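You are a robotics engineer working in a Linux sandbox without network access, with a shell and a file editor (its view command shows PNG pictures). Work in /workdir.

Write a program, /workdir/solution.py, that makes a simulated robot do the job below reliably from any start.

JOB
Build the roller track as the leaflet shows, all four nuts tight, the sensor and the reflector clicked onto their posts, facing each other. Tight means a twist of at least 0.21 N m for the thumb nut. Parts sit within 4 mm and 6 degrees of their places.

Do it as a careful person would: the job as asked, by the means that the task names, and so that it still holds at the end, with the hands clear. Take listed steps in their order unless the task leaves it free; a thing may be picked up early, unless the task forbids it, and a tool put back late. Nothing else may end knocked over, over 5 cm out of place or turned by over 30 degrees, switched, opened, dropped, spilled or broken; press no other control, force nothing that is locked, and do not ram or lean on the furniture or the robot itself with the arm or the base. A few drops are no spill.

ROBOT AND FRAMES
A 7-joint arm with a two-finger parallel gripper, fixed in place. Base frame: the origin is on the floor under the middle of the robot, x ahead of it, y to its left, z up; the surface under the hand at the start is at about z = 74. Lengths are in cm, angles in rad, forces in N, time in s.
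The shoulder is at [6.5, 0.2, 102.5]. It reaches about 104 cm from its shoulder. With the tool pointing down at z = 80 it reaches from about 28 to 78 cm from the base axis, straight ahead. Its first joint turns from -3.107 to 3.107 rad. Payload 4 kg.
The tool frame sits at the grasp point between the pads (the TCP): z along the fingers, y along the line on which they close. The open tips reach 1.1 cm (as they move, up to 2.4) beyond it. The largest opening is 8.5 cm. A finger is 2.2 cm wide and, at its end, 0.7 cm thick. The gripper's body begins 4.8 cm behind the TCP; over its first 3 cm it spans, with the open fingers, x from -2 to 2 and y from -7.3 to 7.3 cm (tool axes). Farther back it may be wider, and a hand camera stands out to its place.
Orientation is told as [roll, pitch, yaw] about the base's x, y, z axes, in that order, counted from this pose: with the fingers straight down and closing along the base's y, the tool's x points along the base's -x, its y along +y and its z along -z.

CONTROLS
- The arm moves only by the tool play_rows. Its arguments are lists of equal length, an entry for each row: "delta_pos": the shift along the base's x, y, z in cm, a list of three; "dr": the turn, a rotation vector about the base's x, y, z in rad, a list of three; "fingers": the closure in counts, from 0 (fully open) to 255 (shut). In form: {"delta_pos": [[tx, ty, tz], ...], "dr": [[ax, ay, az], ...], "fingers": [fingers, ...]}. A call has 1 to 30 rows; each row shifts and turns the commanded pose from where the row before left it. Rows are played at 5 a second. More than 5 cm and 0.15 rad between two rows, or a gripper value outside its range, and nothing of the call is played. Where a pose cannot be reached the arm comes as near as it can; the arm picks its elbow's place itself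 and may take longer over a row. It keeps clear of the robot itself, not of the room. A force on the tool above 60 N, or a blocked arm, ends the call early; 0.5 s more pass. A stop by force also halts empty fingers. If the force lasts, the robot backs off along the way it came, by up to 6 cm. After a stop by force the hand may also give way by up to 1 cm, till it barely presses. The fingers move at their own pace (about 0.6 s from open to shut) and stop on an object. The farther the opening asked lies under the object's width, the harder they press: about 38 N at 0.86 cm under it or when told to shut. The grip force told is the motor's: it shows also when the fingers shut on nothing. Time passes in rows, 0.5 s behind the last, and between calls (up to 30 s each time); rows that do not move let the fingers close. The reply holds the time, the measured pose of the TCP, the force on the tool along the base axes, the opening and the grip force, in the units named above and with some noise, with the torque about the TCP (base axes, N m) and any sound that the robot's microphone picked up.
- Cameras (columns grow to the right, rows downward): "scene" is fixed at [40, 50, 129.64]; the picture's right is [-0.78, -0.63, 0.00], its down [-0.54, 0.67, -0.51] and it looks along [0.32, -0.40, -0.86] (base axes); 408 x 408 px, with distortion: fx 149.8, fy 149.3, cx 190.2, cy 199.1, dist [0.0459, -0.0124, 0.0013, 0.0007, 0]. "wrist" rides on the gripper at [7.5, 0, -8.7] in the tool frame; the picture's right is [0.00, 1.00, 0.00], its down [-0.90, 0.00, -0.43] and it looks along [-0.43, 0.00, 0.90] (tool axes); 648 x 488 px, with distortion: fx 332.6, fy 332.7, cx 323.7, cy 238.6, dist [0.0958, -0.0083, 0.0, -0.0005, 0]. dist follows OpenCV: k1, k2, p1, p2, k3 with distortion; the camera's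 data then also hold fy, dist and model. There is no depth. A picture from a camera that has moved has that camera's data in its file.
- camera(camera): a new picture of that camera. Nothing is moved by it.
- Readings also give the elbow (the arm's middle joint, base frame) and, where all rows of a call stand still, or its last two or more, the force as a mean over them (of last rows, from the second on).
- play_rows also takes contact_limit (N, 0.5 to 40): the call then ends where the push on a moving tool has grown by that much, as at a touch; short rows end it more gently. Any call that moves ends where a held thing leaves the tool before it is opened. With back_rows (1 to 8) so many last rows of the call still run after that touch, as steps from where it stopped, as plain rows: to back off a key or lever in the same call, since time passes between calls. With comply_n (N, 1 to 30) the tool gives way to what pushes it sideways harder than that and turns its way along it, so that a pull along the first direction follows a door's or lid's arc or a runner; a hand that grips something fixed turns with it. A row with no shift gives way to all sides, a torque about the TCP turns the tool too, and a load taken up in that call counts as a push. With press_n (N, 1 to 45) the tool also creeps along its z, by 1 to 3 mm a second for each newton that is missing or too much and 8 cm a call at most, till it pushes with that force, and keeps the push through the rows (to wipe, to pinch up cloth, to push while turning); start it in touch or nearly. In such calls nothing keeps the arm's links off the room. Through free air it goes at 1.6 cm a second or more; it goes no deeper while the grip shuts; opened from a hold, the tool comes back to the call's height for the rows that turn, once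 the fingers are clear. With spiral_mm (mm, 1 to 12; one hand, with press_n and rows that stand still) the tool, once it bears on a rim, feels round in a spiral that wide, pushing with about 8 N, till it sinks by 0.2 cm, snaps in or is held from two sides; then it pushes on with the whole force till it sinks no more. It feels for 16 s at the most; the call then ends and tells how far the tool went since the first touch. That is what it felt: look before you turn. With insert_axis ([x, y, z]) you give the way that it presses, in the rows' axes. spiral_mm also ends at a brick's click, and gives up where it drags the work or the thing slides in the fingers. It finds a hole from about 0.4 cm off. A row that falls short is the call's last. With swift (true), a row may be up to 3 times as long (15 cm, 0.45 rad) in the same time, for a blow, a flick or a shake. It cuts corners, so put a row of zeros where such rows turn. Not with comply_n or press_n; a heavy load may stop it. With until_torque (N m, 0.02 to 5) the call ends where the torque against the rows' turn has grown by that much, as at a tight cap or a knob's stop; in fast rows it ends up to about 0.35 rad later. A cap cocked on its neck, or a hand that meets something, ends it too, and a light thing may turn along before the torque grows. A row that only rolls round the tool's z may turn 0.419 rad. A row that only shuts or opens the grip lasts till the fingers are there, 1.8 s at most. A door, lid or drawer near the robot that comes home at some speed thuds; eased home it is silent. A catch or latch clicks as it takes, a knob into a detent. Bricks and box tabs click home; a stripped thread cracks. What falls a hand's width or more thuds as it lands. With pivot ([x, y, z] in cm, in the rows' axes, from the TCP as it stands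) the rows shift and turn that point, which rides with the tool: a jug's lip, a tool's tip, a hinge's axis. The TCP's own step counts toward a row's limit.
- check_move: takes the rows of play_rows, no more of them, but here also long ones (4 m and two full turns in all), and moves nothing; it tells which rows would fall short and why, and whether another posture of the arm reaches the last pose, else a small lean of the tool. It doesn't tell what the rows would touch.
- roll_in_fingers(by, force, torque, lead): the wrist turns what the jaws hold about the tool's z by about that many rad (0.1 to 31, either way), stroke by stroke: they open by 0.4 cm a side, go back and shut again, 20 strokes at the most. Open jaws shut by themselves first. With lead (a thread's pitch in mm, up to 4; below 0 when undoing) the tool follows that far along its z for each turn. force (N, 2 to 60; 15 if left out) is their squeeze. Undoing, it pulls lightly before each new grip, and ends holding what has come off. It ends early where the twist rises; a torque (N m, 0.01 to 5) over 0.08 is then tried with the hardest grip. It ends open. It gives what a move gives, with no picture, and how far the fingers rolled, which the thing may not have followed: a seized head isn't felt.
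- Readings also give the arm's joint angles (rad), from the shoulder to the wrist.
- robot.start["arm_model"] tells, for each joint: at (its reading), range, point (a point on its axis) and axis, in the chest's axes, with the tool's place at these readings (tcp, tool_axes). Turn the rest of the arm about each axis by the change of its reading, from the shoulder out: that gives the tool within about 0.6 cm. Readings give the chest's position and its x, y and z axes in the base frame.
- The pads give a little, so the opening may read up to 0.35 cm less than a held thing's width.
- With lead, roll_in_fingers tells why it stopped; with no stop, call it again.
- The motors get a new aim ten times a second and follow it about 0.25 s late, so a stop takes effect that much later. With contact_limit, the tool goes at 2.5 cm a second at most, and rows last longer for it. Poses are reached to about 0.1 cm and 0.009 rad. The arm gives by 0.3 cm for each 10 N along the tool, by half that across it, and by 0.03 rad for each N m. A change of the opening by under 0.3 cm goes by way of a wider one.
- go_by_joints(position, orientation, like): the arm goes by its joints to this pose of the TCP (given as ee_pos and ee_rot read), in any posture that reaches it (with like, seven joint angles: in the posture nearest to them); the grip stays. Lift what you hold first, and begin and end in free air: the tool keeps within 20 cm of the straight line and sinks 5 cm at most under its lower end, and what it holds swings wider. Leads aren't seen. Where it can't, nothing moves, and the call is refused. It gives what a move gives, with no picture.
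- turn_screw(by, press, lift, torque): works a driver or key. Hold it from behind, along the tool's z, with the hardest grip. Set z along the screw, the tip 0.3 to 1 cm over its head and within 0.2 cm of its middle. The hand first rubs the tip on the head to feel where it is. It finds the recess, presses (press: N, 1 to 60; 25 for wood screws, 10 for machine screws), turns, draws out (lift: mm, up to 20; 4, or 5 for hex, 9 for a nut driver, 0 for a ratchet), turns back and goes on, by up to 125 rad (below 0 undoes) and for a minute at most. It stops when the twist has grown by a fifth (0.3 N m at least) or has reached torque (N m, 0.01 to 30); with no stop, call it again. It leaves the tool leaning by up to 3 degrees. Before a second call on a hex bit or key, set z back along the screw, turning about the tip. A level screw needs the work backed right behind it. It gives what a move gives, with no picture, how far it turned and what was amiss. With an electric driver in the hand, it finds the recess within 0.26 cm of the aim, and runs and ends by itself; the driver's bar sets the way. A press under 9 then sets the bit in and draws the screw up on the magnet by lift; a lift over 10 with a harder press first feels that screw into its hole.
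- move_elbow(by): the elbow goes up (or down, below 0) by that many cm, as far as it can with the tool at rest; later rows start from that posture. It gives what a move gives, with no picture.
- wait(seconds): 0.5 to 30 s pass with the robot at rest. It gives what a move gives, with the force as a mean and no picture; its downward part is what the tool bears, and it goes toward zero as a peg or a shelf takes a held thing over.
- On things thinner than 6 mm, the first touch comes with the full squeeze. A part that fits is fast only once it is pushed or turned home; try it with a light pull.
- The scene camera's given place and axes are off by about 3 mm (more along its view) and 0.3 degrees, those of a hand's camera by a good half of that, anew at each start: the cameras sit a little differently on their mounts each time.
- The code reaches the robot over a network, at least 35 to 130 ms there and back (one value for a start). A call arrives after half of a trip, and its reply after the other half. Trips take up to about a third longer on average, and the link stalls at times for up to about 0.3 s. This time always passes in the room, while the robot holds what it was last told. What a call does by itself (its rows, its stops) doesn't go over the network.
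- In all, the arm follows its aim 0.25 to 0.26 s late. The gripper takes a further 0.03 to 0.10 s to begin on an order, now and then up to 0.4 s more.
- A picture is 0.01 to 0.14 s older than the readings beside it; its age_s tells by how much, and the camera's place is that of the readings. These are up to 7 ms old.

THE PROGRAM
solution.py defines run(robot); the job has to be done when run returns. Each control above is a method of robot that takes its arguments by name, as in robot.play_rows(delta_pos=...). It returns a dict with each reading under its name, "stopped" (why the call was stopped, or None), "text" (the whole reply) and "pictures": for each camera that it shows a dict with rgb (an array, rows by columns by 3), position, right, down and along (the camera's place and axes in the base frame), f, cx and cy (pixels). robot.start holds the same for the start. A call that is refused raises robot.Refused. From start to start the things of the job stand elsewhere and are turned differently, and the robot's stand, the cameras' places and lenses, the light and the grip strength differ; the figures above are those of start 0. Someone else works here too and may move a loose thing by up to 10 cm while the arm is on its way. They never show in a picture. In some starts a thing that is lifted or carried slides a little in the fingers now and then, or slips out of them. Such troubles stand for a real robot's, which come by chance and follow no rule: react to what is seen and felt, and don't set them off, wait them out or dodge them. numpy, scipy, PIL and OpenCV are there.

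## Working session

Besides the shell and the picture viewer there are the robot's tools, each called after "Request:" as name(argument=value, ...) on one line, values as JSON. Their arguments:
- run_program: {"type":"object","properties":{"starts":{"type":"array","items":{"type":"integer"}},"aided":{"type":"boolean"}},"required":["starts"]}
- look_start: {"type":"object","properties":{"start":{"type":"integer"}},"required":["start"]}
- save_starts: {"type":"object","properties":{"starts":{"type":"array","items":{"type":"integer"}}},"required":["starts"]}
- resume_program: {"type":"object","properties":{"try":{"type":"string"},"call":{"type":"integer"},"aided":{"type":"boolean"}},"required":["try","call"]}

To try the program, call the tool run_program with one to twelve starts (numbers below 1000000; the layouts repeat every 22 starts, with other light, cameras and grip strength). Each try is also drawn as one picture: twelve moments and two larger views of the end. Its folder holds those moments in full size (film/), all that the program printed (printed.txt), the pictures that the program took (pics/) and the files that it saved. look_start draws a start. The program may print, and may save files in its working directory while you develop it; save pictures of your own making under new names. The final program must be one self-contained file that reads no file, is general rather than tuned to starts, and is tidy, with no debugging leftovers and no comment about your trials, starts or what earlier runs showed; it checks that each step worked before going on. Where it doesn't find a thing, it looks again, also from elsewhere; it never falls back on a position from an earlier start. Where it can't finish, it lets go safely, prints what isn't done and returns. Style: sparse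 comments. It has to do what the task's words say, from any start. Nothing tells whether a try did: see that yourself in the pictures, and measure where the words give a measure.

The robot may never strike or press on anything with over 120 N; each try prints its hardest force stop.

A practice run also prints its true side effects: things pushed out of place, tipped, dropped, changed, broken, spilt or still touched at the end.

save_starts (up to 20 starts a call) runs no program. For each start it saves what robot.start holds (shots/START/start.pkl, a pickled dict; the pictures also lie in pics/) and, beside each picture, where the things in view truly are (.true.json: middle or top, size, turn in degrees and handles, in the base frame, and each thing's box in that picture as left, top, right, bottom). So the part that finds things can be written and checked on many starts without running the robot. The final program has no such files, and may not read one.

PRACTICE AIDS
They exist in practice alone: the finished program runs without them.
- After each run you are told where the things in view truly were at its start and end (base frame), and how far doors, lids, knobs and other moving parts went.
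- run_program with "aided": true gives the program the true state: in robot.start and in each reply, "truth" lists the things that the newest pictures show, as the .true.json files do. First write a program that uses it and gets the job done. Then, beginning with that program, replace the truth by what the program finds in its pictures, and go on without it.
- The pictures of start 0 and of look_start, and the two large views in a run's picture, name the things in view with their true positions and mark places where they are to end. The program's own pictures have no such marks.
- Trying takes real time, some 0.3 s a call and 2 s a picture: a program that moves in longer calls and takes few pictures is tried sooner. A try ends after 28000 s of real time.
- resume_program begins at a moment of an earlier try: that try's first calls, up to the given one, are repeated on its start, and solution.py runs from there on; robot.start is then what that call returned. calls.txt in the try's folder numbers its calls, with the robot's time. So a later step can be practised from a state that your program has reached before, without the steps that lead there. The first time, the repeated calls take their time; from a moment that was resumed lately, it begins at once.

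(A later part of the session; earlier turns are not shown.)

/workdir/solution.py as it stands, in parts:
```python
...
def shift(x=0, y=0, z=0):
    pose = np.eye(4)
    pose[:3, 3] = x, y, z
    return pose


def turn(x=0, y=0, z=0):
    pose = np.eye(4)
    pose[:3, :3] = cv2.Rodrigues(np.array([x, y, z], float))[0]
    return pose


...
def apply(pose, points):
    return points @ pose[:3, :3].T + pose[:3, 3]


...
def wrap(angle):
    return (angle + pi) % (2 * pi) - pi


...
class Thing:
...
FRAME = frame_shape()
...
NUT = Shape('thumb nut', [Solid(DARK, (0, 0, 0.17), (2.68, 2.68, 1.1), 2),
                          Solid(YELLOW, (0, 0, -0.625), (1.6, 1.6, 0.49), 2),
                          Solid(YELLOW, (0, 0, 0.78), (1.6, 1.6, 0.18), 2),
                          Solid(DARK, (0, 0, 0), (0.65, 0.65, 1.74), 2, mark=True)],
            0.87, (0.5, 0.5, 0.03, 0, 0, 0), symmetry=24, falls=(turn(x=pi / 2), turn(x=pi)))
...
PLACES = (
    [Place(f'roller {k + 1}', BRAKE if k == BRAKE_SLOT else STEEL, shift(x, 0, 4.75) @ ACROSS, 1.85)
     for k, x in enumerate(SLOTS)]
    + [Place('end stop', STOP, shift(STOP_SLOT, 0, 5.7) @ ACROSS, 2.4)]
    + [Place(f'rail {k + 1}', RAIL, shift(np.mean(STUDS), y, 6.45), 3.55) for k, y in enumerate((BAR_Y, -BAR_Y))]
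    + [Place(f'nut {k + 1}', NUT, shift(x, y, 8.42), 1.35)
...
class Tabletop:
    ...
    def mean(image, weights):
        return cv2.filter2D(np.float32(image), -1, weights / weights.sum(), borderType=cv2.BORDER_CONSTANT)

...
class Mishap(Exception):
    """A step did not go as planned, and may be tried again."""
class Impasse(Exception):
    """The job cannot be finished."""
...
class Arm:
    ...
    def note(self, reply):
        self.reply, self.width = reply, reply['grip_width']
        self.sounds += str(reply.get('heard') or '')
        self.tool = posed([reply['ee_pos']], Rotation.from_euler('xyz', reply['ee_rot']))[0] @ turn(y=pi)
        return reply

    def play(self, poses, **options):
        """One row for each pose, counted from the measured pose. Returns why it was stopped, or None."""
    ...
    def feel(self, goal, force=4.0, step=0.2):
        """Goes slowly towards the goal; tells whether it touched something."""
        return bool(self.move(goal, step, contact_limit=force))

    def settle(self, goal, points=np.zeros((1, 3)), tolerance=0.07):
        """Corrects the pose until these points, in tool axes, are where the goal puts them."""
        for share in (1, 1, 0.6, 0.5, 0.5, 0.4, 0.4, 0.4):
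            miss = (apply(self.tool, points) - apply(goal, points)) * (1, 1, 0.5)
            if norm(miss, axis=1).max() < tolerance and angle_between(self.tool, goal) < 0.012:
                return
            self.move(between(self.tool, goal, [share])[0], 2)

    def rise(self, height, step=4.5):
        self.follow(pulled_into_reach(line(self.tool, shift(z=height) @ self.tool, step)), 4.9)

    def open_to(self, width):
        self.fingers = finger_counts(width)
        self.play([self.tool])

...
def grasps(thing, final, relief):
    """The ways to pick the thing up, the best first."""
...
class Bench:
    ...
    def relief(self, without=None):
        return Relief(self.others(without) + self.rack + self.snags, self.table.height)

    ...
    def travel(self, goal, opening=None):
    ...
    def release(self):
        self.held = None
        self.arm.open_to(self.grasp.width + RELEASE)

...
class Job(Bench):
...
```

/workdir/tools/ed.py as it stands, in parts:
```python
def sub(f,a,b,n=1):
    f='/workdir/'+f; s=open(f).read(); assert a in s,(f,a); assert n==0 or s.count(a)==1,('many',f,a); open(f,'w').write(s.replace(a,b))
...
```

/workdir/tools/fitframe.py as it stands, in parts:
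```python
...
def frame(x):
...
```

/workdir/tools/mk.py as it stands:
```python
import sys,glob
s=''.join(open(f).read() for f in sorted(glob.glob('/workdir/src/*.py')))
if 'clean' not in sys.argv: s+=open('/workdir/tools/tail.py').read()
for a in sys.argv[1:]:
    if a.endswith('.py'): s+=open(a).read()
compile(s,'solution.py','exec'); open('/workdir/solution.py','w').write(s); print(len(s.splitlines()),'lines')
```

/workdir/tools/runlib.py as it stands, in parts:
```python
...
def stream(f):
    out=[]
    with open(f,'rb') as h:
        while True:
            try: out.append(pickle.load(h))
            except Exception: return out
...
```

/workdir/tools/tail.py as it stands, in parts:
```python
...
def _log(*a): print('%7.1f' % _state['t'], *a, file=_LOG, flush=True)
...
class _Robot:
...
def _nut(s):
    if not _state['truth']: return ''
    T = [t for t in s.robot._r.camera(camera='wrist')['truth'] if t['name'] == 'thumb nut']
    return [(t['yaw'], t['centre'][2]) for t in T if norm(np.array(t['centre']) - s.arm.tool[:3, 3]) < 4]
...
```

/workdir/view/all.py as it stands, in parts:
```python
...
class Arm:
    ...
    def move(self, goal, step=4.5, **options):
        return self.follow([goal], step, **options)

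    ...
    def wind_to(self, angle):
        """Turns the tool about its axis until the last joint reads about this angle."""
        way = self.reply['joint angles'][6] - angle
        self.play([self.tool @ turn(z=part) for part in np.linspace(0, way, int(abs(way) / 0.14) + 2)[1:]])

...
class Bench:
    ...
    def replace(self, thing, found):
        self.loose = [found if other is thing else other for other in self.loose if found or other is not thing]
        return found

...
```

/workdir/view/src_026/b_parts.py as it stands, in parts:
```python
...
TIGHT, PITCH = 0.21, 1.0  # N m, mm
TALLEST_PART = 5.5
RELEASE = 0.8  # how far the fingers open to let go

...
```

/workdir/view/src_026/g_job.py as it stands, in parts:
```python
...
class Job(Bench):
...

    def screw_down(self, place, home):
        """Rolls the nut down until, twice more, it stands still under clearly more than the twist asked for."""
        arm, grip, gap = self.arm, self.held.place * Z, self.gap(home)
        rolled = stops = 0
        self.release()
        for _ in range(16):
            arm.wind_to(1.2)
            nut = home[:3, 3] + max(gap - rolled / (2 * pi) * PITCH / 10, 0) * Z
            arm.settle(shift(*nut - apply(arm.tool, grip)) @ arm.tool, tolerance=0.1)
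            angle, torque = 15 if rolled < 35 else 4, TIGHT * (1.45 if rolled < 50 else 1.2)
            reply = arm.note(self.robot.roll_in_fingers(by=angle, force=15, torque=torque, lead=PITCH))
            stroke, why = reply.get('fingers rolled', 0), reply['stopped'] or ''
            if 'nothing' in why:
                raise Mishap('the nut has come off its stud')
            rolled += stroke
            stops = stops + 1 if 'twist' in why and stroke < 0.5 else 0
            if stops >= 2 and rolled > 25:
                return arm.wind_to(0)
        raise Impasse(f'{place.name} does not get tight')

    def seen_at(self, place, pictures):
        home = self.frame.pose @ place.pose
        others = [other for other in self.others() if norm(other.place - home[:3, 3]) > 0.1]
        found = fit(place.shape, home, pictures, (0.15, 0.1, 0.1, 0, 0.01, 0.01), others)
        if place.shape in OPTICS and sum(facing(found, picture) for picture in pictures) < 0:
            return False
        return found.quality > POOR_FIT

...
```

View /workdir/runs/027_start155/film.png

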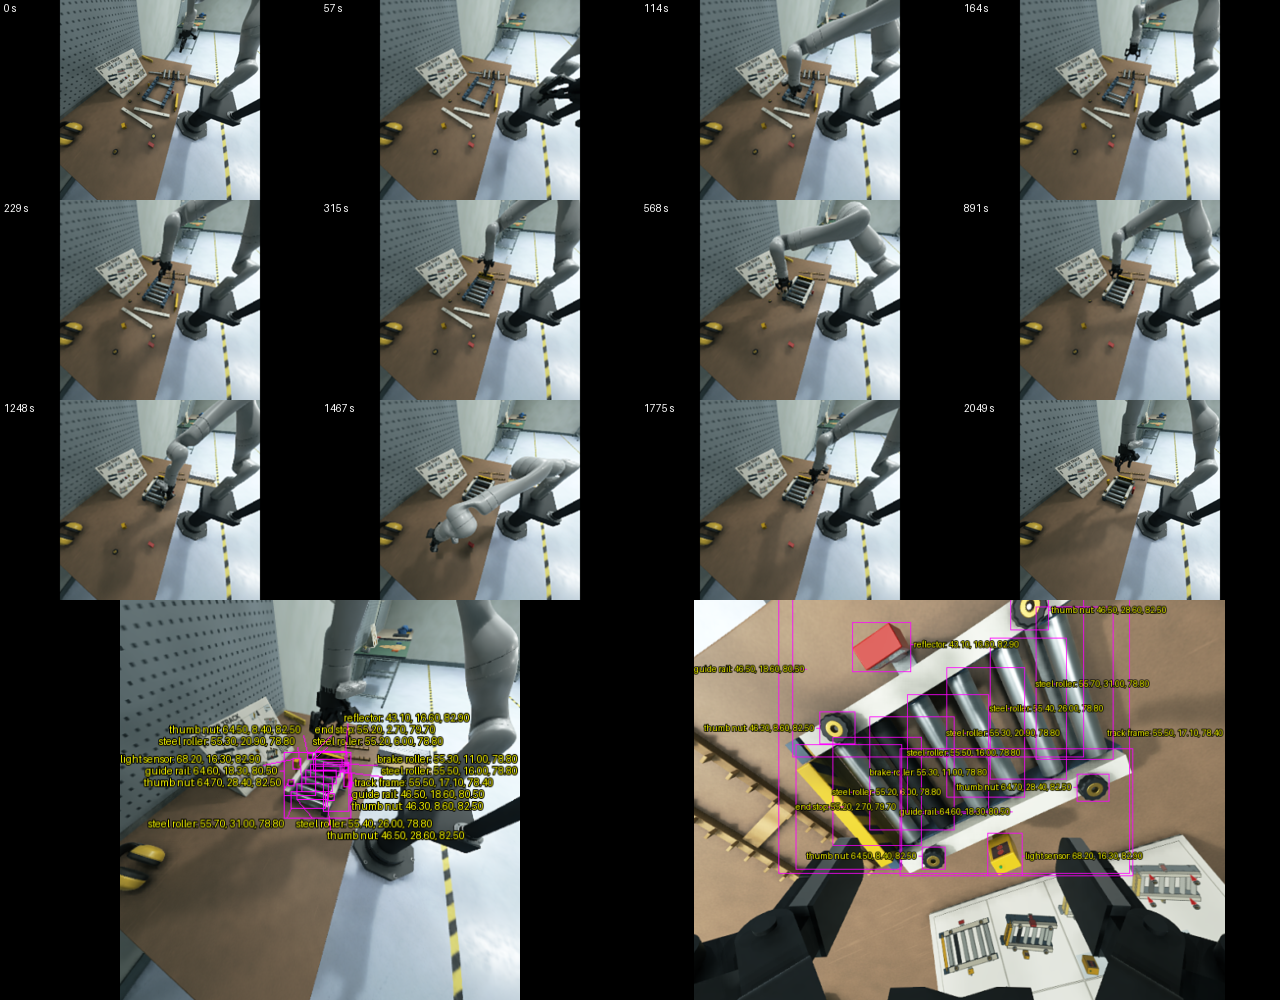

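```bash
cd /workdir; ls tools; tail -4 runs/027_start155/calls.txt; tail -4 runs/027_start154/calls.txt; d=$(ls -d runs/018_* | head -1); echo $d; grep -n -A42 'def screw_down\|def _experiment\|def _twist' $d/solution.py | tail -60 | cut -c1-190; grep -m2 -A0 "roll_in_f.*twist" runs/026_start132/log.txt | cut -c1-420
```

```text
base0.py
base1.py
colstat.py
crops.py
data.py
drop.py
ed.py
fall.py
fitframe.py
fitframe2.py
fitparts.py
fitparts2.py
geo.py
layout.py
layouts.py
lib.py
mk.py
mont.py
probe_collect.py
probe_mech1.py
probe_mech2.py
probe_nut.py
runlib.py
show.py
summ.py
t_027.py
t_axial.py
t_case.py
t_crop.py
t_dbg.py
t_dims.py
t_dims2.py
t_drops.py
t_end.py
t_fall.py
t_fdet.py
t_ff.py
t_flip.py
t_frame.py
t_gauge.py
t_hand.py
t_height.py
t_insp.py
t_lay.py
t_leaf.py
t_moved.py
t_mover.py
t_nut2.py
t_nutfit.py
t_optic.py
t_out.py
t_parts.py
t_pickq.py
t_plan.py
t_room.py
t_spiral.py
t_survey.py
t_top.py
tail.py
592 2041.2 s camera
593 2045.7 s play_rows
594 2045.7 s camera
595 2048.7 s play_rows
449 1552.2 s camera
450 1556.7 s play_rows
451 1556.8 s camera
452 1559.5 s play_rows
runs/018_start11
1282-                break
1283-            arm.play([arm.tool @ turn(z=0.005)])
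1284-        self.release()
1285-        return tight
1286-
1287-    def seen_at(self, place, pictures):
1288-        home = self.frame.pose @ place.pose
1289-        others = [other for other in self.others() if norm(other.place - home[:3, 3]) > 0.1]
1290-        return fit(place.shape, home, pictures, (0.15, 0.1, 0.1, 0, 0.01, 0.01), others).quality > POOR_FIT
1291-
1292-    def mount(self, place):
1293-        seat = {NUT: self.start_nut, SENSOR: self.click_on, REFLECTOR: self.click_on}.get(place.shape, self.lay_in)
1294-        pose = self.fetch(place)
1295-        for _ in range(4):
1296-            home = self.align(place, pose)
1297-            if seat(place, home):
1298-                break
1299-        else:
1300-            raise Mishap('it does not go into its place')
1301-        if place.shape is NUT:
1302-            self.screw_down(place, home)
--
1443:def _experiment(self, place, home):
1444-    arm, grip, gap, rolled = self.arm, self.held.place * Z, self.gap(home), 0
1445-    self.release()
1446-    def centre():
1447-        arm.wind_to(1.2)
1448-        nut = home[:3, 3] + max(gap - rolled / (2 * pi) * PITCH / 10, 0) * Z
1449-        arm.settle(shift(*nut - apply(arm.tool, grip)) @ arm.tool, tolerance=0.1)
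1450-    for _ in range(6):
1451-        centre()
1452-        reply = arm.note(self.robot.roll_in_fingers(by=15, force=15, torque=0.06, lead=PITCH))
1453-        rolled += reply.get('fingers rolled', 0)
1454-        _log('EXP roll', rolled, reply['stopped'], _nut(self))
1455-        if 'twist' in (reply['stopped'] or '') and rolled > 25: break
1456-    centre()
1457-    mode = (round(self.frame.place[0] * 10) + len(self.built)) % 2 if len(self.built) == 1 else 2
1458-    def spin(angle, n, **o):
1459-        arm.play([arm.tool @ turn(z=angle * k / n) for k in range(1, n + 1)], **o)
1460-    if len(self.built) == 1:
1461-        for t in (.1, .15, .2, .25, .3, .3, .3, .35, .4, .45, .5, .6, .7, .8, 1., 1.2):
1462-            r = arm.note(self.robot.roll_in_fingers(by=2, force=15, torque=t, lead=PITCH))
1463-            _log('EXP A', t, r.get('fingers rolled'), r['stopped'], r.get('heard'), _nut(self))
1464-            if abs(r['joint angles'][6]) > 2: centre()
1465-    elif round(self.frame.place[0]) % 2:
1466-        arm.open_to(0)
1467-        for k in range(24):
1468-            spin(.06, 4); m = [arm.reply['moment'][2]]; j = arm.reply['joint angles'][6]
1469-            for _ in range(2): m.append(self.robot.wait(seconds=.5)['moment'][2])
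1470-            _log('EXP B', k, j, m, arm.reply['stopped'], arm.reply.get('heard'), _nut(self))
1471-        self.release()
1472-    else:
1473-        for t in (.1, .15, .2, .25, .3, .3, .3, .35, .4, .45, .5, .6, .7, .8):
1474-            arm.open_to(0); j = arm.reply['joint angles'][6]
1475-            spin(.6, 30, until_torque=t); r = arm.reply
1476-            _log('EXP C', t, round(j - r['joint angles'][6], 3), r['moment'][2], r['stopped'], r.get('heard'), _nut(self))
1477-            self.release()
1478-            if abs(r['joint angles'][6]) > 1.5: centre()
1479-    arm.wind_to(0)
1480-Job.screw_down = _experiment
  635.9    .244 roll_in_f  {'by': 15, 'force': 15, 'torque': 0.3045, 'lead': 1.0} [59.53, 18.15, 84.34] F [-0.3, 0.1, 0.6] Mz 0.0 w 4.12 j3/7 -0.133 0.112 the twist at the wrist rose to the torque asked for {'fingers rolled': 8.168, 'strokes': 5}
--
  650.9    .248 roll_in_f  {'by': 4, 'force': 15, 'torque': 0.3045, 'lead': 1.0} [59.54, 18.17, 84.4] F [0.2, -0.7, -0.2] Mz -0.03 w 4.12 j3/7 -0.384 0.974 the twist at the wrist rose to the torque asked for {'fingers rolled': 0.017, 'strokes': 2}
```

```bash
cd /workdir; grep -h "EXP B" runs/018_*/log.txt | head -24 | cut -c1-120 | awk 'NR%3==1'; cat > tools/twist.py <<'E'


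# ---- practice-only gauge: torque against the true angle of each finished nut
def run(robot):
    R = _Robot(robot); J = Job(R); arm = J.arm
    T = [t for _ in range(1) for t in robot.camera(camera='wrist')['truth']]
    F = [t for t in T if t['name'] == 'track frame'][0]
    J.frame = Thing(FRAME, shift(*F['centre'][:2], 74) @ turn(z=np.radians(F['yaw']))); J.built = list(PLACES)
    def true(c):
        return min((t for t in robot.camera(camera='wrist')['truth'] if t['name'] == 'thumb nut'), key=lambda t: norm(np.array(t['centre']) - c))
    def moment(): return np.mean([robot.wait(seconds=1)['moment'][2] for _ in range(5)])
    for place in PLACES[9:13]:
        J.built.remove(place); home = J.frame.pose @ place.pose
        g = min((g for g in grasps(Thing(NUT, home), True, J.relief())), key=lambda g: g.cost); J.built.append(place)
        J.travel(shift(z=5) @ home @ g.pick, 4.3)
        t = true(home[:3, 3]); home[:2, 3] = t['centre'][:2]; goal = home @ g.pick
        arm.settle(shift(z=2.5) @ goal); arm.feel(goal); arm.settle(goal, tolerance=.08)
        zero = moment(); arm.open_to(0); y0 = true(home[:3, 3])['yaw']; out = []
        for k in range(12):
            arm.play([arm.tool @ turn(z=.012), arm.tool @ turn(z=.024)])
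            m = abs(moment() - zero); y = true(home[:3, 3])['yaw']
            out.append('%.2f/%d' % (m, round(np.degrees(wrap(np.radians(y0 - y))))))
        print(place.name, 'yaw', t['yaw'], 'gripped', y0, 'Nm/deg turned:', *out)
        arm.open_to(3.8); arm.rise(5, 1)
E
python tools/mk.py tools/twist.py
```

```text
  875.1 EXP B 0 1.018 [0.05, 0.02, 0.02] None None [(108.0, 82.5)]
  885.6 EXP B 3 0.857 [0.17, 0.06, 0.07] None None [(98.0, 82.5)]
  896.1 EXP B 6 0.698 [0.25, 0.07, 0.32] None None [(88.0, 82.5)]
  906.7 EXP B 9 0.531 [0.45, 0.27, 0.25] None None [(82.0, 82.5)]
  917.2 EXP B 12 0.363 [0.29, 0.01, 0.04] None None [(80.0, 82.5)]
  927.6 EXP B 15 0.197 [0.27, 0.12, 0.16] None None [(80.0, 82.5)]
  938.0 EXP B 18 0.038 [0.51, 0.21, 0.38] None None [(75.0, 82.5)]
  948.5 EXP B 21 -0.129 [0.38, 0.26, 0.27] None None [(73.0, 82.5)]
1636 lines
```

```bash
cd /workdir; python - <<'E'
s=open('tools/twist.py').read()
a=s.index("        zero = moment()"); b=s.index("        print(place.name")
s=s[:a]+'''        y0, out = t['yaw'], []
        for torque in (.15, .21, .25, .3, .35, .42):
            arm.open_to(0); j = arm.reply['joint angles'][6]; start = arm.tool
            why = arm.play([arm.tool @ turn(z=.01 * k) for k in range(1, 31)], until_torque=torque); r = arm.reply
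            arm.open_to(3.8); y = true(home[:3, 3])['yaw']
            out.append('| ask %.2f %s read %.2f hand %.0f nut %d' % (torque, 'stop' if why else 'NOSTOP', abs(r['moment'][2]), np.degrees(j - r['joint angles'][6]), round(np.degrees(wrap(np.radians(y0 - y))))))
            arm.settle(goal, tolerance=.08)
'''+s[b:].replace("'gripped', y0, 'Nm/deg turned:', ","")
open('tools/twist.py','w').write(s)
E
python tools/mk.py tools/twist.py
```

```text
1638 lines
```

Request:
resume_program(try="027_start154", call=451, aided=true)

```text
start 154: the program ran to its end; ended at 1763 s after 159 calls; force stops 0; side effects: none; picture: runs/028_start154/film.png
truly, at the start (base frame, cm): track frame middle [51.1, 6.2, 78.4], turned -87.0 degrees; steel roller middle [30.8, -4.7, 75.2], turned -78.0 degrees; steel roller middle [40.9, -24.6, 76.4], turned -97.0 degrees; steel roller middle [51.9, -25.9, 76.4], turned -97.0 degrees; steel roller middle [62.0, -34.2, 76.3], turned 85.0 degrees; brake roller middle [46.4, -25.2, 76.4], turned -97.0 degrees; steel roller middle [70.2, -12.4, 75.2], turned -91.0 degrees; guide rail middle [49.5, 29.4, 75.1], turned 0.0 degrees; guide rail middle [59.2, 39.0, 75.1], turned -5.0 degrees; end stop middle [32.3, 17.2, 76.7], turned 6.0 degrees; thumb nut middle [56.8, 46.7, 74.9], turned 158.0 degrees; thumb nut middle [45.1, 54.0, 74.9], turned -35.0 degrees; thumb nut middle [64.9, 45.4, 74.9], turned -116.0 degrees; thumb nut middle [73.9, 31.2, 74.9], turned 51.0 degrees; light sensor middle [34.3, 38.0, 76.1], turned -78.0 degrees; reflector middle [37.5, 47.5, 76.1], turned 155.0 degrees
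truly, at the end (base frame, cm): track frame middle [51.1, 6.3, 78.4], turned -87.0 degrees; steel roller middle [51.8, -4.8, 78.8], turned 3.0 degrees; steel roller middle [50.3, 20.2, 78.8], turned 3.0 degrees; steel roller middle [50.4, 15.2, 78.8], turned 3.0 degrees; steel roller middle [51.0, 5.1, 78.8], turned -177.0 degrees; brake roller middle [51.2, 0.2, 78.8], turned 3.0 degrees; steel roller middle [50.8, 10.2, 78.8], turned 3.0 degrees; guide rail middle [60.1, 8.0, 80.5], turned 93.0 degrees; guide rail middle [41.8, 7.0, 80.5], turned 93.0 degrees; end stop middle [51.9, -8.1, 79.7], turned -87.0 degrees; thumb nut middle [59.5, 18.1, 82.5], turned 94.0 degrees; thumb nut middle [60.6, -1.8, 82.5], turned -131.0 degrees; thumb nut middle [41.3, 17.1, 82.5], turned -166.0 degrees; thumb nut middle [42.4, -2.8, 82.5], turned -13.0 degrees; light sensor middle [63.8, 6.3, 82.9], turned -86.0 degrees; reflector middle [38.7, 5.0, 82.9], turned -87.0 degrees
nut 1 yaw 103.0 | ask 0.15 stop read 0.06 hand 0 nut 1 | ask 0.21 stop read 0.02 hand 0 nut 1 | ask 0.25 stop read 0.01 hand 3 nut 3 | ask 0.30 stop read 0.02 hand 1 nut 4 | ask 0.35 stop read 0.04 hand 0 nut 4 | ask 0.42 NOSTOP read 0.16 hand 14 nut 9
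nut 2 yaw -123.0 | ask 0.15 stop read 0.15 hand 0 nut 0 | ask 0.21 stop read 0.16 hand 0 nut 0 | ask 0.25 stop read 0.17 hand 0 nut 0 | ask 0.30 NOSTOP read 0.25 hand 14 nut 4 | ask 0.35 NOSTOP read 0.23 hand 14 nut 7 | ask 0.42 stop read 0.04 hand 1 nut 8
nut 3 yaw -163.0 | ask 0.15 stop read 0.15 hand 0 nut 0 | ask 0.21 stop read 0.17 hand 0 nut 0 | ask 0.25 stop read 0.01 hand 0 nut 0 | ask 0.30 stop read 0.05 hand 3 nut 1 | ask 0.35 stop read 0.01 hand 2 nut 2 | ask 0.42 stop read 0.03 hand 4 nut 3
nut 4 yaw 0.0 | ask 0.15 stop read 0.01 hand 0 nut 0 | ask 0.21 stop read 0.05 hand 4 nut 5 | ask 0.25 stop read 0.18 hand 0 nut 5 | ask 0.30 stop read 0.12 hand 1 nut 6 | ask 0.35 stop read 0.10 hand 0 nut 6 | ask 0.42 NOSTOP read 0.33 hand 13 nut 13
```

```bash
cd /workdir; python - <<'E'
s=open('tools/twist.py').read()
a=s.index("        y0, out = t['yaw'], []"); b=s.index("        arm.open_to(3.8); arm.rise(5, 1)")
s=s[:a]+'''        y0 = t['yaw']; past = lambda: np.degrees(wrap(np.radians(y0 - true(home[:3, 3])['yaw'])))
        zero = moment()
        for _ in range(4):
            arm.open_to(0); arm.play([arm.tool @ turn(z=-.05 * k) for k in range(1, 12)]); arm.open_to(3.8)
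            arm.move(goal, 2); arm.settle(goal, tolerance=.08)
            if past() < -52: break
        arm.wind_to(arm.reply['joint angles'][6] + .6); arm.settle(shift(*(goal - arm.tool)[:3, 3]) @ arm.tool, tolerance=.08)
        arm.open_to(0); rows = []; j = arm.reply['joint angles'][6]
        for k in range(34):
            arm.play([arm.tool @ turn(z=.0125 * i) for i in range(1, 5)])
            M = [arm.reply['moment'][2]] + [robot.wait(seconds=.5)['moment'][2] for _ in range(5)]
            rows.append((past(), np.degrees(j - arm.reply['joint angles'][6]), *(np.array(M) - zero)))
            if rows[-1][0] >= 3: break
        pickle.dump((place.name, y0, rows), _TW); _TW.flush()
        print(place.name, 'left at yaw', y0, 'deg:Nm', *['%.0f:%.2f' % (r[0], np.mean(r[2:])) for r in rows[::2]])
'''+s[b:]
s=s.replace("def run(robot):","_TW = open('twist.pkl', 'wb')\ndef run(robot):")
open('tools/twist.py','w').write(s)
E
python tools/mk.py tools/twist.py
```

```text
1646 lines
```

Request:
resume_program(try="027_start154", call=451, aided=true)

```text
start 154: the program ran to its end; ended at 2449 s after 848 calls; force stops 0; side effects: none; picture: runs/029_start154/film.png
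truly, at the start (base frame, cm): track frame middle [51.1, 6.2, 78.4], turned -87.0 degrees; steel roller middle [30.8, -4.7, 75.2], turned -78.0 degrees; steel roller middle [40.9, -24.6, 76.4], turned -97.0 degrees; steel roller middle [51.9, -25.9, 76.4], turned -97.0 degrees; steel roller middle [62.0, -34.2, 76.3], turned 85.0 degrees; brake roller middle [46.4, -25.2, 76.4], turned -97.0 degrees; steel roller middle [70.2, -12.4, 75.2], turned -91.0 degrees; guide rail middle [49.5, 29.4, 75.1], turned 0.0 degrees; guide rail middle [59.2, 39.0, 75.1], turned -5.0 degrees; end stop middle [32.3, 17.2, 76.7], turned 6.0 degrees; thumb nut middle [56.8, 46.7, 74.9], turned 158.0 degrees; thumb nut middle [45.1, 54.0, 74.9], turned -35.0 degrees; thumb nut middle [64.9, 45.4, 74.9], turned -116.0 degrees; thumb nut middle [73.9, 31.2, 74.9], turned 51.0 degrees; light sensor middle [34.3, 38.0, 76.1], turned -78.0 degrees; reflector middle [37.5, 47.5, 76.1], turned 155.0 degrees
truly, at the end (base frame, cm): track frame middle [51.0, 6.3, 78.4], turned -87.0 degrees; steel roller middle [51.8, -4.8, 78.8], turned 3.0 degrees; steel roller middle [50.3, 20.2, 78.8], turned 3.0 degrees; steel roller middle [50.4, 15.2, 78.8], turned 3.0 degrees; steel roller middle [51.0, 5.1, 78.8], turned -177.0 degrees; brake roller middle [51.2, 0.2, 78.8], turned 3.0 degrees; steel roller middle [50.8, 10.2, 78.8], turned 3.0 degrees; guide rail middle [60.1, 8.0, 80.5], turned 93.0 degrees; guide rail middle [41.8, 7.0, 80.5], turned 93.0 degrees; end stop middle [51.9, -8.1, 79.7], turned -87.0 degrees; thumb nut middle [59.5, 18.1, 82.5], turned 100.0 degrees; thumb nut middle [60.6, -1.8, 82.5], turned -126.0 degrees; thumb nut middle [41.3, 17.1, 82.5], turned -168.0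 degrees; thumb nut middle [42.4, -2.8, 82.5], turned -6.0 degrees; light sensor middle [63.8, 6.3, 82.9], turned -86.0 degrees; reflector middle [38.7, 5.0, 82.9], turned -87.0 degrees
nut 1 left at yaw 103.0 deg:Nm -52:0.01 -46:0.02 -40:-0.01 -35:-0.02 -29:0.01 -23:0.00 -17:0.03 -12:0.04 -6:0.07 -1:0.12 4:0.18
nut 2 left at yaw -122.0 deg:Nm -81:-0.02 -76:-0.02 -70:-0.01 -64:0.01 -59:0.02 -53:-0.01 -47:0.01 -41:-0.01 -36:0.00 -30:0.00 -24:0.03 -18:0.02 -13:0.10 -8:0.12 -3:0.10 2:0.13
nut 3 left at yaw -163.0 deg:Nm -61:0.00 -56:0.03 -50:-0.00 -45:0.01 -38:0.02 -33:0.03 -27:0.00 -22:-0.05 -17:0.07 -11:0.10 -6:0.16 -2:0.27 3:0.20
nut 4 left at yaw 0.0 deg:Nm -60:-0.00 -54:-0.01 -48:0.01 -42:-0.00 -36:-0.00 -31:0.01 -25:0.02 -19:0.00 -13:0.04 -7:0.06 -2:0.09 3:0.09
```

```bash
cd /workdir; cp view/solution_027.py solution.py; md5sum solution.py
```

```text
5f9b07e42d95b5442f2327fe1abc08a2  solution.py
```

```bash
cd /workdir/tools; python - <<'E'
from runlib import *
for name,y0,rows in stream('/workdir/runs/029_start154/twist.pkl'):
    print(name)
    for r in rows:
        if r[0]>-27: print('  %4.0f hand %3.0f'%r[:2],np.round(r[2:],2))
E
grep -c . ../runs/029_start154/log.txt
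```

```text
nut 1
   -26 hand  24 [-0.    0.03 -0.02  0.04  0.04  0.03]
   -23 hand  27 [-0.02 -0.    0.03 -0.02  0.06 -0.04]
   -20 hand  29 [ 0.13 -0.02  0.02  0.02  0.05 -0.  ]
   -17 hand  31 [ 0.15 -0.04 -0.06  0.02  0.03  0.06]
   -15 hand  34 [-0.01  0.09  0.02  0.03 -0.    0.02]
   -12 hand  36 [ 0.17 -0.    0.08 -0.01 -0.05  0.03]
    -9 hand  39 [ 0.2   0.04  0.13  0.09 -0.   -0.03]
    -6 hand  41 [ 0.26  0.05  0.16 -0.11  0.1  -0.01]
    -4 hand  44 [0.17 0.1  0.03 0.09 0.16 0.12]
    -1 hand  46 [0.29 0.16 0.09 0.01 0.03 0.15]
     1 hand  48 [ 0.33  0.06  0.03  0.08  0.04 -0.1 ]
     4 hand  51 [0.41 0.27 0.27 0.01 0.05 0.04]
nut 2
   -24 hand  51 [ 0.03  0.06  0.03  0.07 -0.03 -0.02]
   -21 hand  53 [ 0.13 -0.15  0.06  0.02  0.04 -0.08]
   -18 hand  56 [ 0.04  0.06 -0.08  0.02  0.02  0.03]
   -16 hand  58 [0.16 0.03 0.13 0.11 0.06 0.05]
   -13 hand  60 [0.12 0.11 0.12 0.04 0.06 0.1 ]
   -10 hand  63 [ 0.16  0.1   0.09  0.1  -0.01  0.08]
    -8 hand  65 [0.19 0.16 0.08 0.1  0.1  0.06]
    -5 hand  67 [ 0.18  0.08 -0.03 -0.02  0.12  0.11]
    -3 hand  69 [ 0.32  0.08  0.11  0.07  0.02 -0.05]
     0 hand  72 [ 0.41  0.17  0.05  0.03 -0.03  0.13]
     2 hand  74 [0.13 0.2  0.17 0.05 0.17 0.02]
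     5 hand  76 [0.27 0.23 0.22 0.06 0.09 0.24]
nut 3
   -25 hand  32 [ 0.07  0.1  -0.03  0.06  0.05  0.02]
   -22 hand  34 [-0.01 -0.1  -0.05 -0.08  0.09 -0.11]
   -19 hand  36 [ 0.11  0.02  0.17 -0.   -0.15  0.07]
   -17 hand  38 [ 0.25 -0.08 -0.11  0.13  0.14  0.08]
   -14 hand  41 [ 0.29 -0.05  0.13  0.19 -0.07  0.17]
   -11 hand  43 [ 0.08  0.22  0.1  -0.13  0.14  0.21]
    -9 hand  45 [ 0.31  0.25  0.21  0.01  0.05 -0.1 ]
    -6 hand  48 [ 0.43 -0.    0.22  0.21 -0.    0.13]
    -4 hand  50 [0.18 0.04 0.13 0.02 0.05 0.04]
    -2 hand  52 [0.23 0.33 0.32 0.26 0.22 0.26]
     1 hand  54 [0.26 0.19 0.26 0.14 0.09 0.03]
     3 hand  56 [0.48 0.07 0.25 0.03 0.33 0.07]
     5 hand  59 [0.5  0.39 0.12 0.32 0.01 0.24]
nut 4
   -25 hand  29 [0.02 0.   0.02 0.05 0.03 0.  ]
   -22 hand  32 [ 0.03  0.03 -0.01  0.01  0.01 -0.01]
   -19 hand  34 [-0.01  0.02  0.02  0.02 -0.04 -0.02]
   -16 hand  36 [0.07 0.03 0.03 0.03 0.06 0.03]
   -13 hand  39 [ 0.03  0.07  0.01  0.05 -0.03  0.06]
   -10 hand  41 [0.18 0.05 0.01 0.03 0.07 0.  ]
    -7 hand  43 [ 0.17  0.04  0.02 -0.02  0.    0.13]
    -5 hand  45 [0.09 0.06 0.14 0.09 0.05 0.08]
    -2 hand  48 [ 0.27  0.02  0.07  0.01 -0.01  0.15]
     1 hand  50 [ 0.16  0.06  0.06 -0.04 -0.03  0.01]
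     3 hand  52 [ 0.32  0.1   0.09  0.03 -0.05  0.01]
     6 hand  54 [ 0.37  0.04  0.08 -0.08  0.14 -0.09]
196
```

```bash
cd /workdir; for d in runs/018_*; do echo $d; grep -h "EXP" $d/log.txt | sed -e 's/the twist at the wrist rose to the torque asked for/TW/; s/None//g; s/, 82\.[0-9])\]//; s/\[(//; s/the torque against[^[]*\[\?/TQ /; s/the twist[a-z ,;]*/tw /' | cut -c13-75 | tr -s ' ' | tr '\n' '|' | cut -c1-1900; echo; done
```

```text
runs/018_start11
roll 14.992 -14.0|roll 29.984 -153.0|roll 37.175000000000004 TW 137.0|A 0.1 0.192 TW 121.0|A 0.15 0.035 TW 119.0|A 0.2 0.017 TW 110.0|A 0.25 0.017 TW 106.0|A 0.3 0.017 TW 101.0|A 0.3 0.017 TW 99.0|A 0.3 0.017 TW 98.0|A 0.35 0.017 TW 97.0|A 0.4 0.017 TW 95.0|A 0.45 0.017 TW 90.0|A 0.5 2.007 88.0|A 0.6 2.007 87.0|A 0.7 2.007 85.0|A 0.8 2.007 84.0|A 1.0 2.007 83.0|A 1.2 2.007 82.0|roll 14.992 -23.0|roll 29.984 -160.0|roll 37.524 TW 112.0|B 0 1.018 [0.05, 0.02, 0.02] 108.0|B 1 0.963 [0.11, 0.06, 0.05] 105.0|B 2 0.913 [0.14, 0.08, 0.07] 102.0|B 3 0.857 [0.17, 0.06, 0.07] 98.0|B 4 0.805 [0.19, 0.15, 0.0] 95.0|B 5 0.75 [0.25, 0.26, 0.15] 91.0|B 6 0.698 [0.25, 0.07, 0.32] 88.0|B 7 0.641 [0.28, 0.1, 0.03] 85.0|B 8 0.588 [0.36, 0.24, 0.19] 83.0|B 9 0.531 [0.45, 0.27, 0.25] 82.0|B 10 0.478 [0.42, 0.12, 0.07] 81.0|B 11 0.417 [0.25, 0.12, 0.14] 81.0|B 12 0.363 [0.29, 0.01, 0.04] 80.0|B 13 0.309 [0.17, 0.06, 0.06] 80.0|B 14 0.251 [0.1, -0.07, -0.18] 80.0|B 15 0.197 [0.27, 0.12, 0.16] 80.0|B 16 0.15 [0.26, 0.09, -0.08] 79.0|B 17 0.096 [0.42, 0.11, 0.04] 77.0|B 18 0.038 [0.51, 0.21, 0.38] 75.0|B 19 -0.016 [0.42, 0.21, 0.24] 74.0|B 20 -0.073 [0.35, 0.2, 0.25] 74.0|B 21 -0.129 [0.38, 0.26, 0.27] 73.0|B 22 -0.185 [0.32, -0.02, -0.07] 73.0|B 23 -0.241 [0.31, -0.03, -0.05] 73.0|

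runs/018_start12
roll 12.828 TW -26.0|roll 27.82 -169.0|roll 37.123000000000005 TW -4.0|A 0.1 0.035 TW -20.0|A 0.15 0.017 TW -32.0|A 0.2 0.0 TW -36.0|A 0.25 2.007 -41.0|A 0.3 0.035 TW -44.0|A 0.3 0.017 TW -44.0|A 0.3 0.017 TW -45.0|A 0.35 0.017 TW -46.0|A 0.4 2.007 -47.0|A 0.45 2.007 -48.0|A 0.5 2.007 -49.0|A 0.6 2.007 -49.0|A 0.7 2.007 -50.0|A 0.8 2.007 -50.0|A 1.0 2.007 -51.0|A 1.2 2.007 -51.0|roll 14.486 131.0|roll 14.8 TW 113.0|roll 29.286 10.0|roll 37.611000000000004 TW -115.0|B 0 1.121 [0.08, 0.05, 0.07] -118.0|B 1 1.07 [0.08, 0.03, 0.03] -120.0|B 2 1.021 [0.05, 0.01, -0.05] -120.0|B 3 0.983 [0.11, 0.08, 0.05] -121.0|B 4 0.932 [0.16, 0.05, 0.04] -124.0|B 5 0.895 [0.2, 0.14, 0.06] -126.0|B 6 0.843 [0.12, 0.12, 0.19] -129.0|B 7 0.798 [0.24, 0.11, -0.02] -132.0|B 8 0.749 [0.34, 0.17, 0.08] -135.0|B 9 0.703 [0.35, 0.27, 0.09] -137.0|B 10 0.661 [0.38, 0.18, -0.01] -140.0|B 11 0.611 [0.32, 0.2, 0.05] -141.0|B 12 0.559 [0.18, 0.05, 0.11] -141.0|B 13 0.506 [0.16, 0.04, 0.2] -141.0|B 14 0.464 [0.24, 0.24, 0.17] -142.0|B 15 0.415 [0.12, -0.05, -0.03] -142.0|B 16 0.363 [0.13, 0.16, -0.1] -142.0|B 17 0.319 [0.08, 0.07, -0.02] -142.0|B 18 0.269 [0.23, -0.05, 0.1] -142.0|B 19 0.23 [0.29, 0.11, 0.0] -143.0|B 20 0.176 [0.24, -0.01, 0.02] -143.0|B 21 0.127 [0.26, 0.12, 0.04] -144.0|B 22 0.075 [0.19, 0.18, -0.07] -144.0|B 23 0.024 [0.2, 0.06, 0.23] -144.0|

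runs/018_start18
roll 14.992 78.0|roll 29.984 -61.0|roll 37.541000000000004 TW -139.0|A 0.1 0.035 TW -147.0|A 0.15 0.192 TW -161.0|A 0.2 0.017 TW -166.0|A 0.25 0.017 TW -169.0|A 0.3 0.017 TW -175.0|A 0.3 0.017 TW -176.0|A 0.3 0.017 TW -178.0|A 0.35 2.007 -179.0|A 0.4 2.007 180.0|A 0.45 2.007 179.0|A 0.5 2.007 178.0|A 0.6 2.007 177.0|A 0.7 2.007 176.0|A 0.8 2.007 176.0|A 1.0 2.007 175.0|A 1.2 2.007 174.0|roll 13.963 -25.0|roll 28.955 -166.0|roll 37.455 TW 56.0|B 0 0.927 [0.1, -0.01, 0.06] 52.0|B 1 0.878 [0.09, 0.07, 0.04] 49.0|B 2 0.827 [0.15, 0.08, 0.0] 45.0|B 3 0.777 [0.17, 0.08, 0.02] 42.0|B 4 0.726 [0.24, 0.1, 0.03] 39.0|B 5 0.679 [0.19, 0.13, 0.11] 36.0|B 6 0.628 [0.21, 0.14, 0.1] 35.0|B 7 0.571 [0.17, 0.05, -0.1] 35.0|B 8 0.527 [0.24, 0.13, 0.07] 35.0|B 9 0.475 [0.08, 0.0, 0.05] 34.0|B 10 0.417 [0.17, 0.03, -0.03] 34.0|B 11 0.372 [0.16, 0.11, -0.02] 34.0|B 12 0.325 [0.24, 0.2, 0.06] 33.0|B 13 0.271 [0.34, 0.22, 0.14] 31.0|B 14 0.223 [0.3, 0.32, -0.01] 28.0|B 15 0.175 [0.34, 0.27, 0.27] 26.0|B 16 0.124 [0.26, 0.25, 0.1] 24.0|B 17 0.068 [0.27, 0.02, 0.26] 24.0|B 18 0.017 [0.29, -0.03, 0.05] 23.0|B 19 -0.037 [0.17, -0.04, 0.14] 23.0|B 20 -0.086 [0.21, 0.1, -0.04] 23.0|B 21 -0.136 [0.14, 0.06, 0.02] 23.0|B 22 -0.188 [0.09, 0.02, -0.15] 23.0|B 23 -0.237 [0.21, 0.1, -0.05] 23.0|

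runs/018_start20
roll 5.568 TW -60.0, 83.0)]|roll 20.560000000000002 153.0|roll 32.83 175.0|roll 37.42 TW -98.0|A 0.1 0.035 TW -110.0|A 0.15 0.035 TW -122.0|A 0.2 0.035 TW -126.0|A 0.25 0.017 TW -133.0|A 0.3 0.017 TW -137.0|A 0.3 0.017 TW -138.0|A 0.3 1.134 TW -139.0|A 0.35 2.007 -140.0|A 0.4 2.007 -141.0|A 0.45 2.007 -142.0|A 0.5 2.007 -143.0|A 0.6 2.007 -143.0|A 0.7 2.007 -144.0|A 0.8 2.007 -145.0|A 1.0 2.007 -145.0|A 1.2 2.007 -146.0|roll 14.992 -154.0|roll 29.984 64.0|roll 37.716 TW -18.0|C 0.1 0.105 0.01 stopped in row 7: the torque grew by the amoun|C 0.15 0.117 -0.07 stopped in row 8: the torque grew by the amo|C 0.2 0.082 -0.04 stopped in row 6: the torque grew by the amou|C 0.25 0.06 0.02 stopped in row 5: the torque grew by the amoun|C 0.3 0.067 -0.21 stopped in row 6: the torque grew by the amou|C 0.3 0.016 -0.17 stopped in row 3: the torque grew by the amou|C 0.3 0.012 -0.19 stopped in row 3: the torque grew by the amou|C 0.35 0.042 -0.02 stopped in row 4: the torque grew by the amo|C 0.4 0.112 -0.06 stopped in row 9: the torque grew by the amou|C 0.45 0.494 0.27 -52.0|C 0.5 0.498 0.37 -53.0|C 0.6 0.497 0.21 -55.0|C 0.7 0.51 0.28 -56.0|C 0.8 0.491 0.23 -57.0|
```

```bash
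cd /workdir/tools; python - <<'E'
from ed import *
s=open('/workdir/src/g_job.py').read()
a=s.index('    def screw_down(self'); b=s.index('    def seen_at(self')
new='''    def roll_nut(self, nut, grip, angle, torque):
        """Centres the grip on the nut and rolls it. Returns how far, and whether the twist ended it."""
        arm = self.arm
        arm.wind_to(1.2)
        arm.settle(shift(*nut - apply(arm.tool, grip)) @ arm.tool, tolerance=0.1)
        reply = arm.note(self.robot.roll_in_fingers(by=angle, force=15, torque=torque, lead=PITCH))
        why = reply['stopped'] or ''
        if 'crack' in str(reply.get('heard')):
            raise Impasse('a thread has stripped')
        if 'nothing' in why:
            raise Mishap('the nut has come off its stud')
        return reply.get('fingers rolled', 0), 'twist' in why

    def screw_down(self, place, home):
        """Rolls the nut down until, twice more, it stands still under the twist; then draws it up in steps."""
        grip, gap = self.held.place * Z, self.gap(home)
        rolled = stops = 0
        self.release()
        for _ in range(16):
            nut = home[:3, 3] + max(gap - rolled / (2 * pi) * PITCH / 10, 0) * Z
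            angle, torque = 15 if rolled < 35 else 4, TIGHT * (1.45 if rolled < 50 else 1.2)
            stroke, stopped = self.roll_nut(nut, grip, angle, torque)
            rolled += stroke
            stops = stops + 1 if stopped and stroke < 0.5 else 0
            if stops >= 2 and rolled > 25:
                break
        else:
            raise Impasse(f'{place.name} does not get tight')
        for torque in FINAL_TWISTS:
            self.roll_nut(nut, grip, 2, torque)
        self.arm.wind_to(0)

'''
open('/workdir/src/g_job.py','w').write(s[:a]+new+s[b:])
sub('src/b_parts.py',"TALLEST_PART = 5.5\n","FINAL_TWISTS = (0.35, 0.4, 0.45, 0.45, 0.5)  # well over TIGHT, since the wrist's stop answers to peaks\nTALLEST_PART = 5.5\n")
E
cat > seat.py <<'E'


# ---- practice-only gauge: finds each nut's seat at a light twist, backs off, and logs the true angle past it
_roll, _screw, _G = Job.roll_nut, Job.screw_down, {}
def _yaw(s):
    T = _nut(s)
    return T[0][0] if T else np.nan
def _roll2(self, nut, grip, angle, torque):
    arm, extra = self.arm, 0
    if _G['rolled'] > 28 and _G['seat'] is None:
        for _ in range(6):
            stroke, stopped = _roll(self, nut, grip, 12, .06); extra += stroke
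            if stopped and _G['rolled'] + extra > 36: break
        _G['seat'] = _yaw(self); _G['out'].append('seat@%.1f' % (_G['rolled'] + extra))
        arm.wind_to(0); arm.settle(shift(*nut - apply(arm.tool, grip)) @ arm.tool, tolerance=0.1)
        arm.open_to(2.45); arm.play([arm.tool @ turn(z=-.1 * k) for k in range(1, 14)]); arm.open_to(3.6); extra -= 1.3
    stroke, stopped = _roll(self, nut, grip, angle, torque)
    _G['rolled'] += stroke + extra
    if _G['seat'] is not None:
        _G['out'].append('%.2f%s:%.0f' % (torque, 'T' if stopped else 's', np.degrees(wrap(np.radians(_G['seat'] - _yaw(self))))))
    return stroke + extra, stopped
def _screw2(self, place, home):
    _G.update(rolled=0, seat=None, out=[])
    try: _screw(self, place, home)
    finally: _log('SEAT', place.name, *_G['out'])
Job.roll_nut, Job.screw_down = _roll2, _screw2
E
cd ..; cat src/*.py | awk 'length>120'; python tools/mk.py tools/seat.py
```

```text
1651 lines
```

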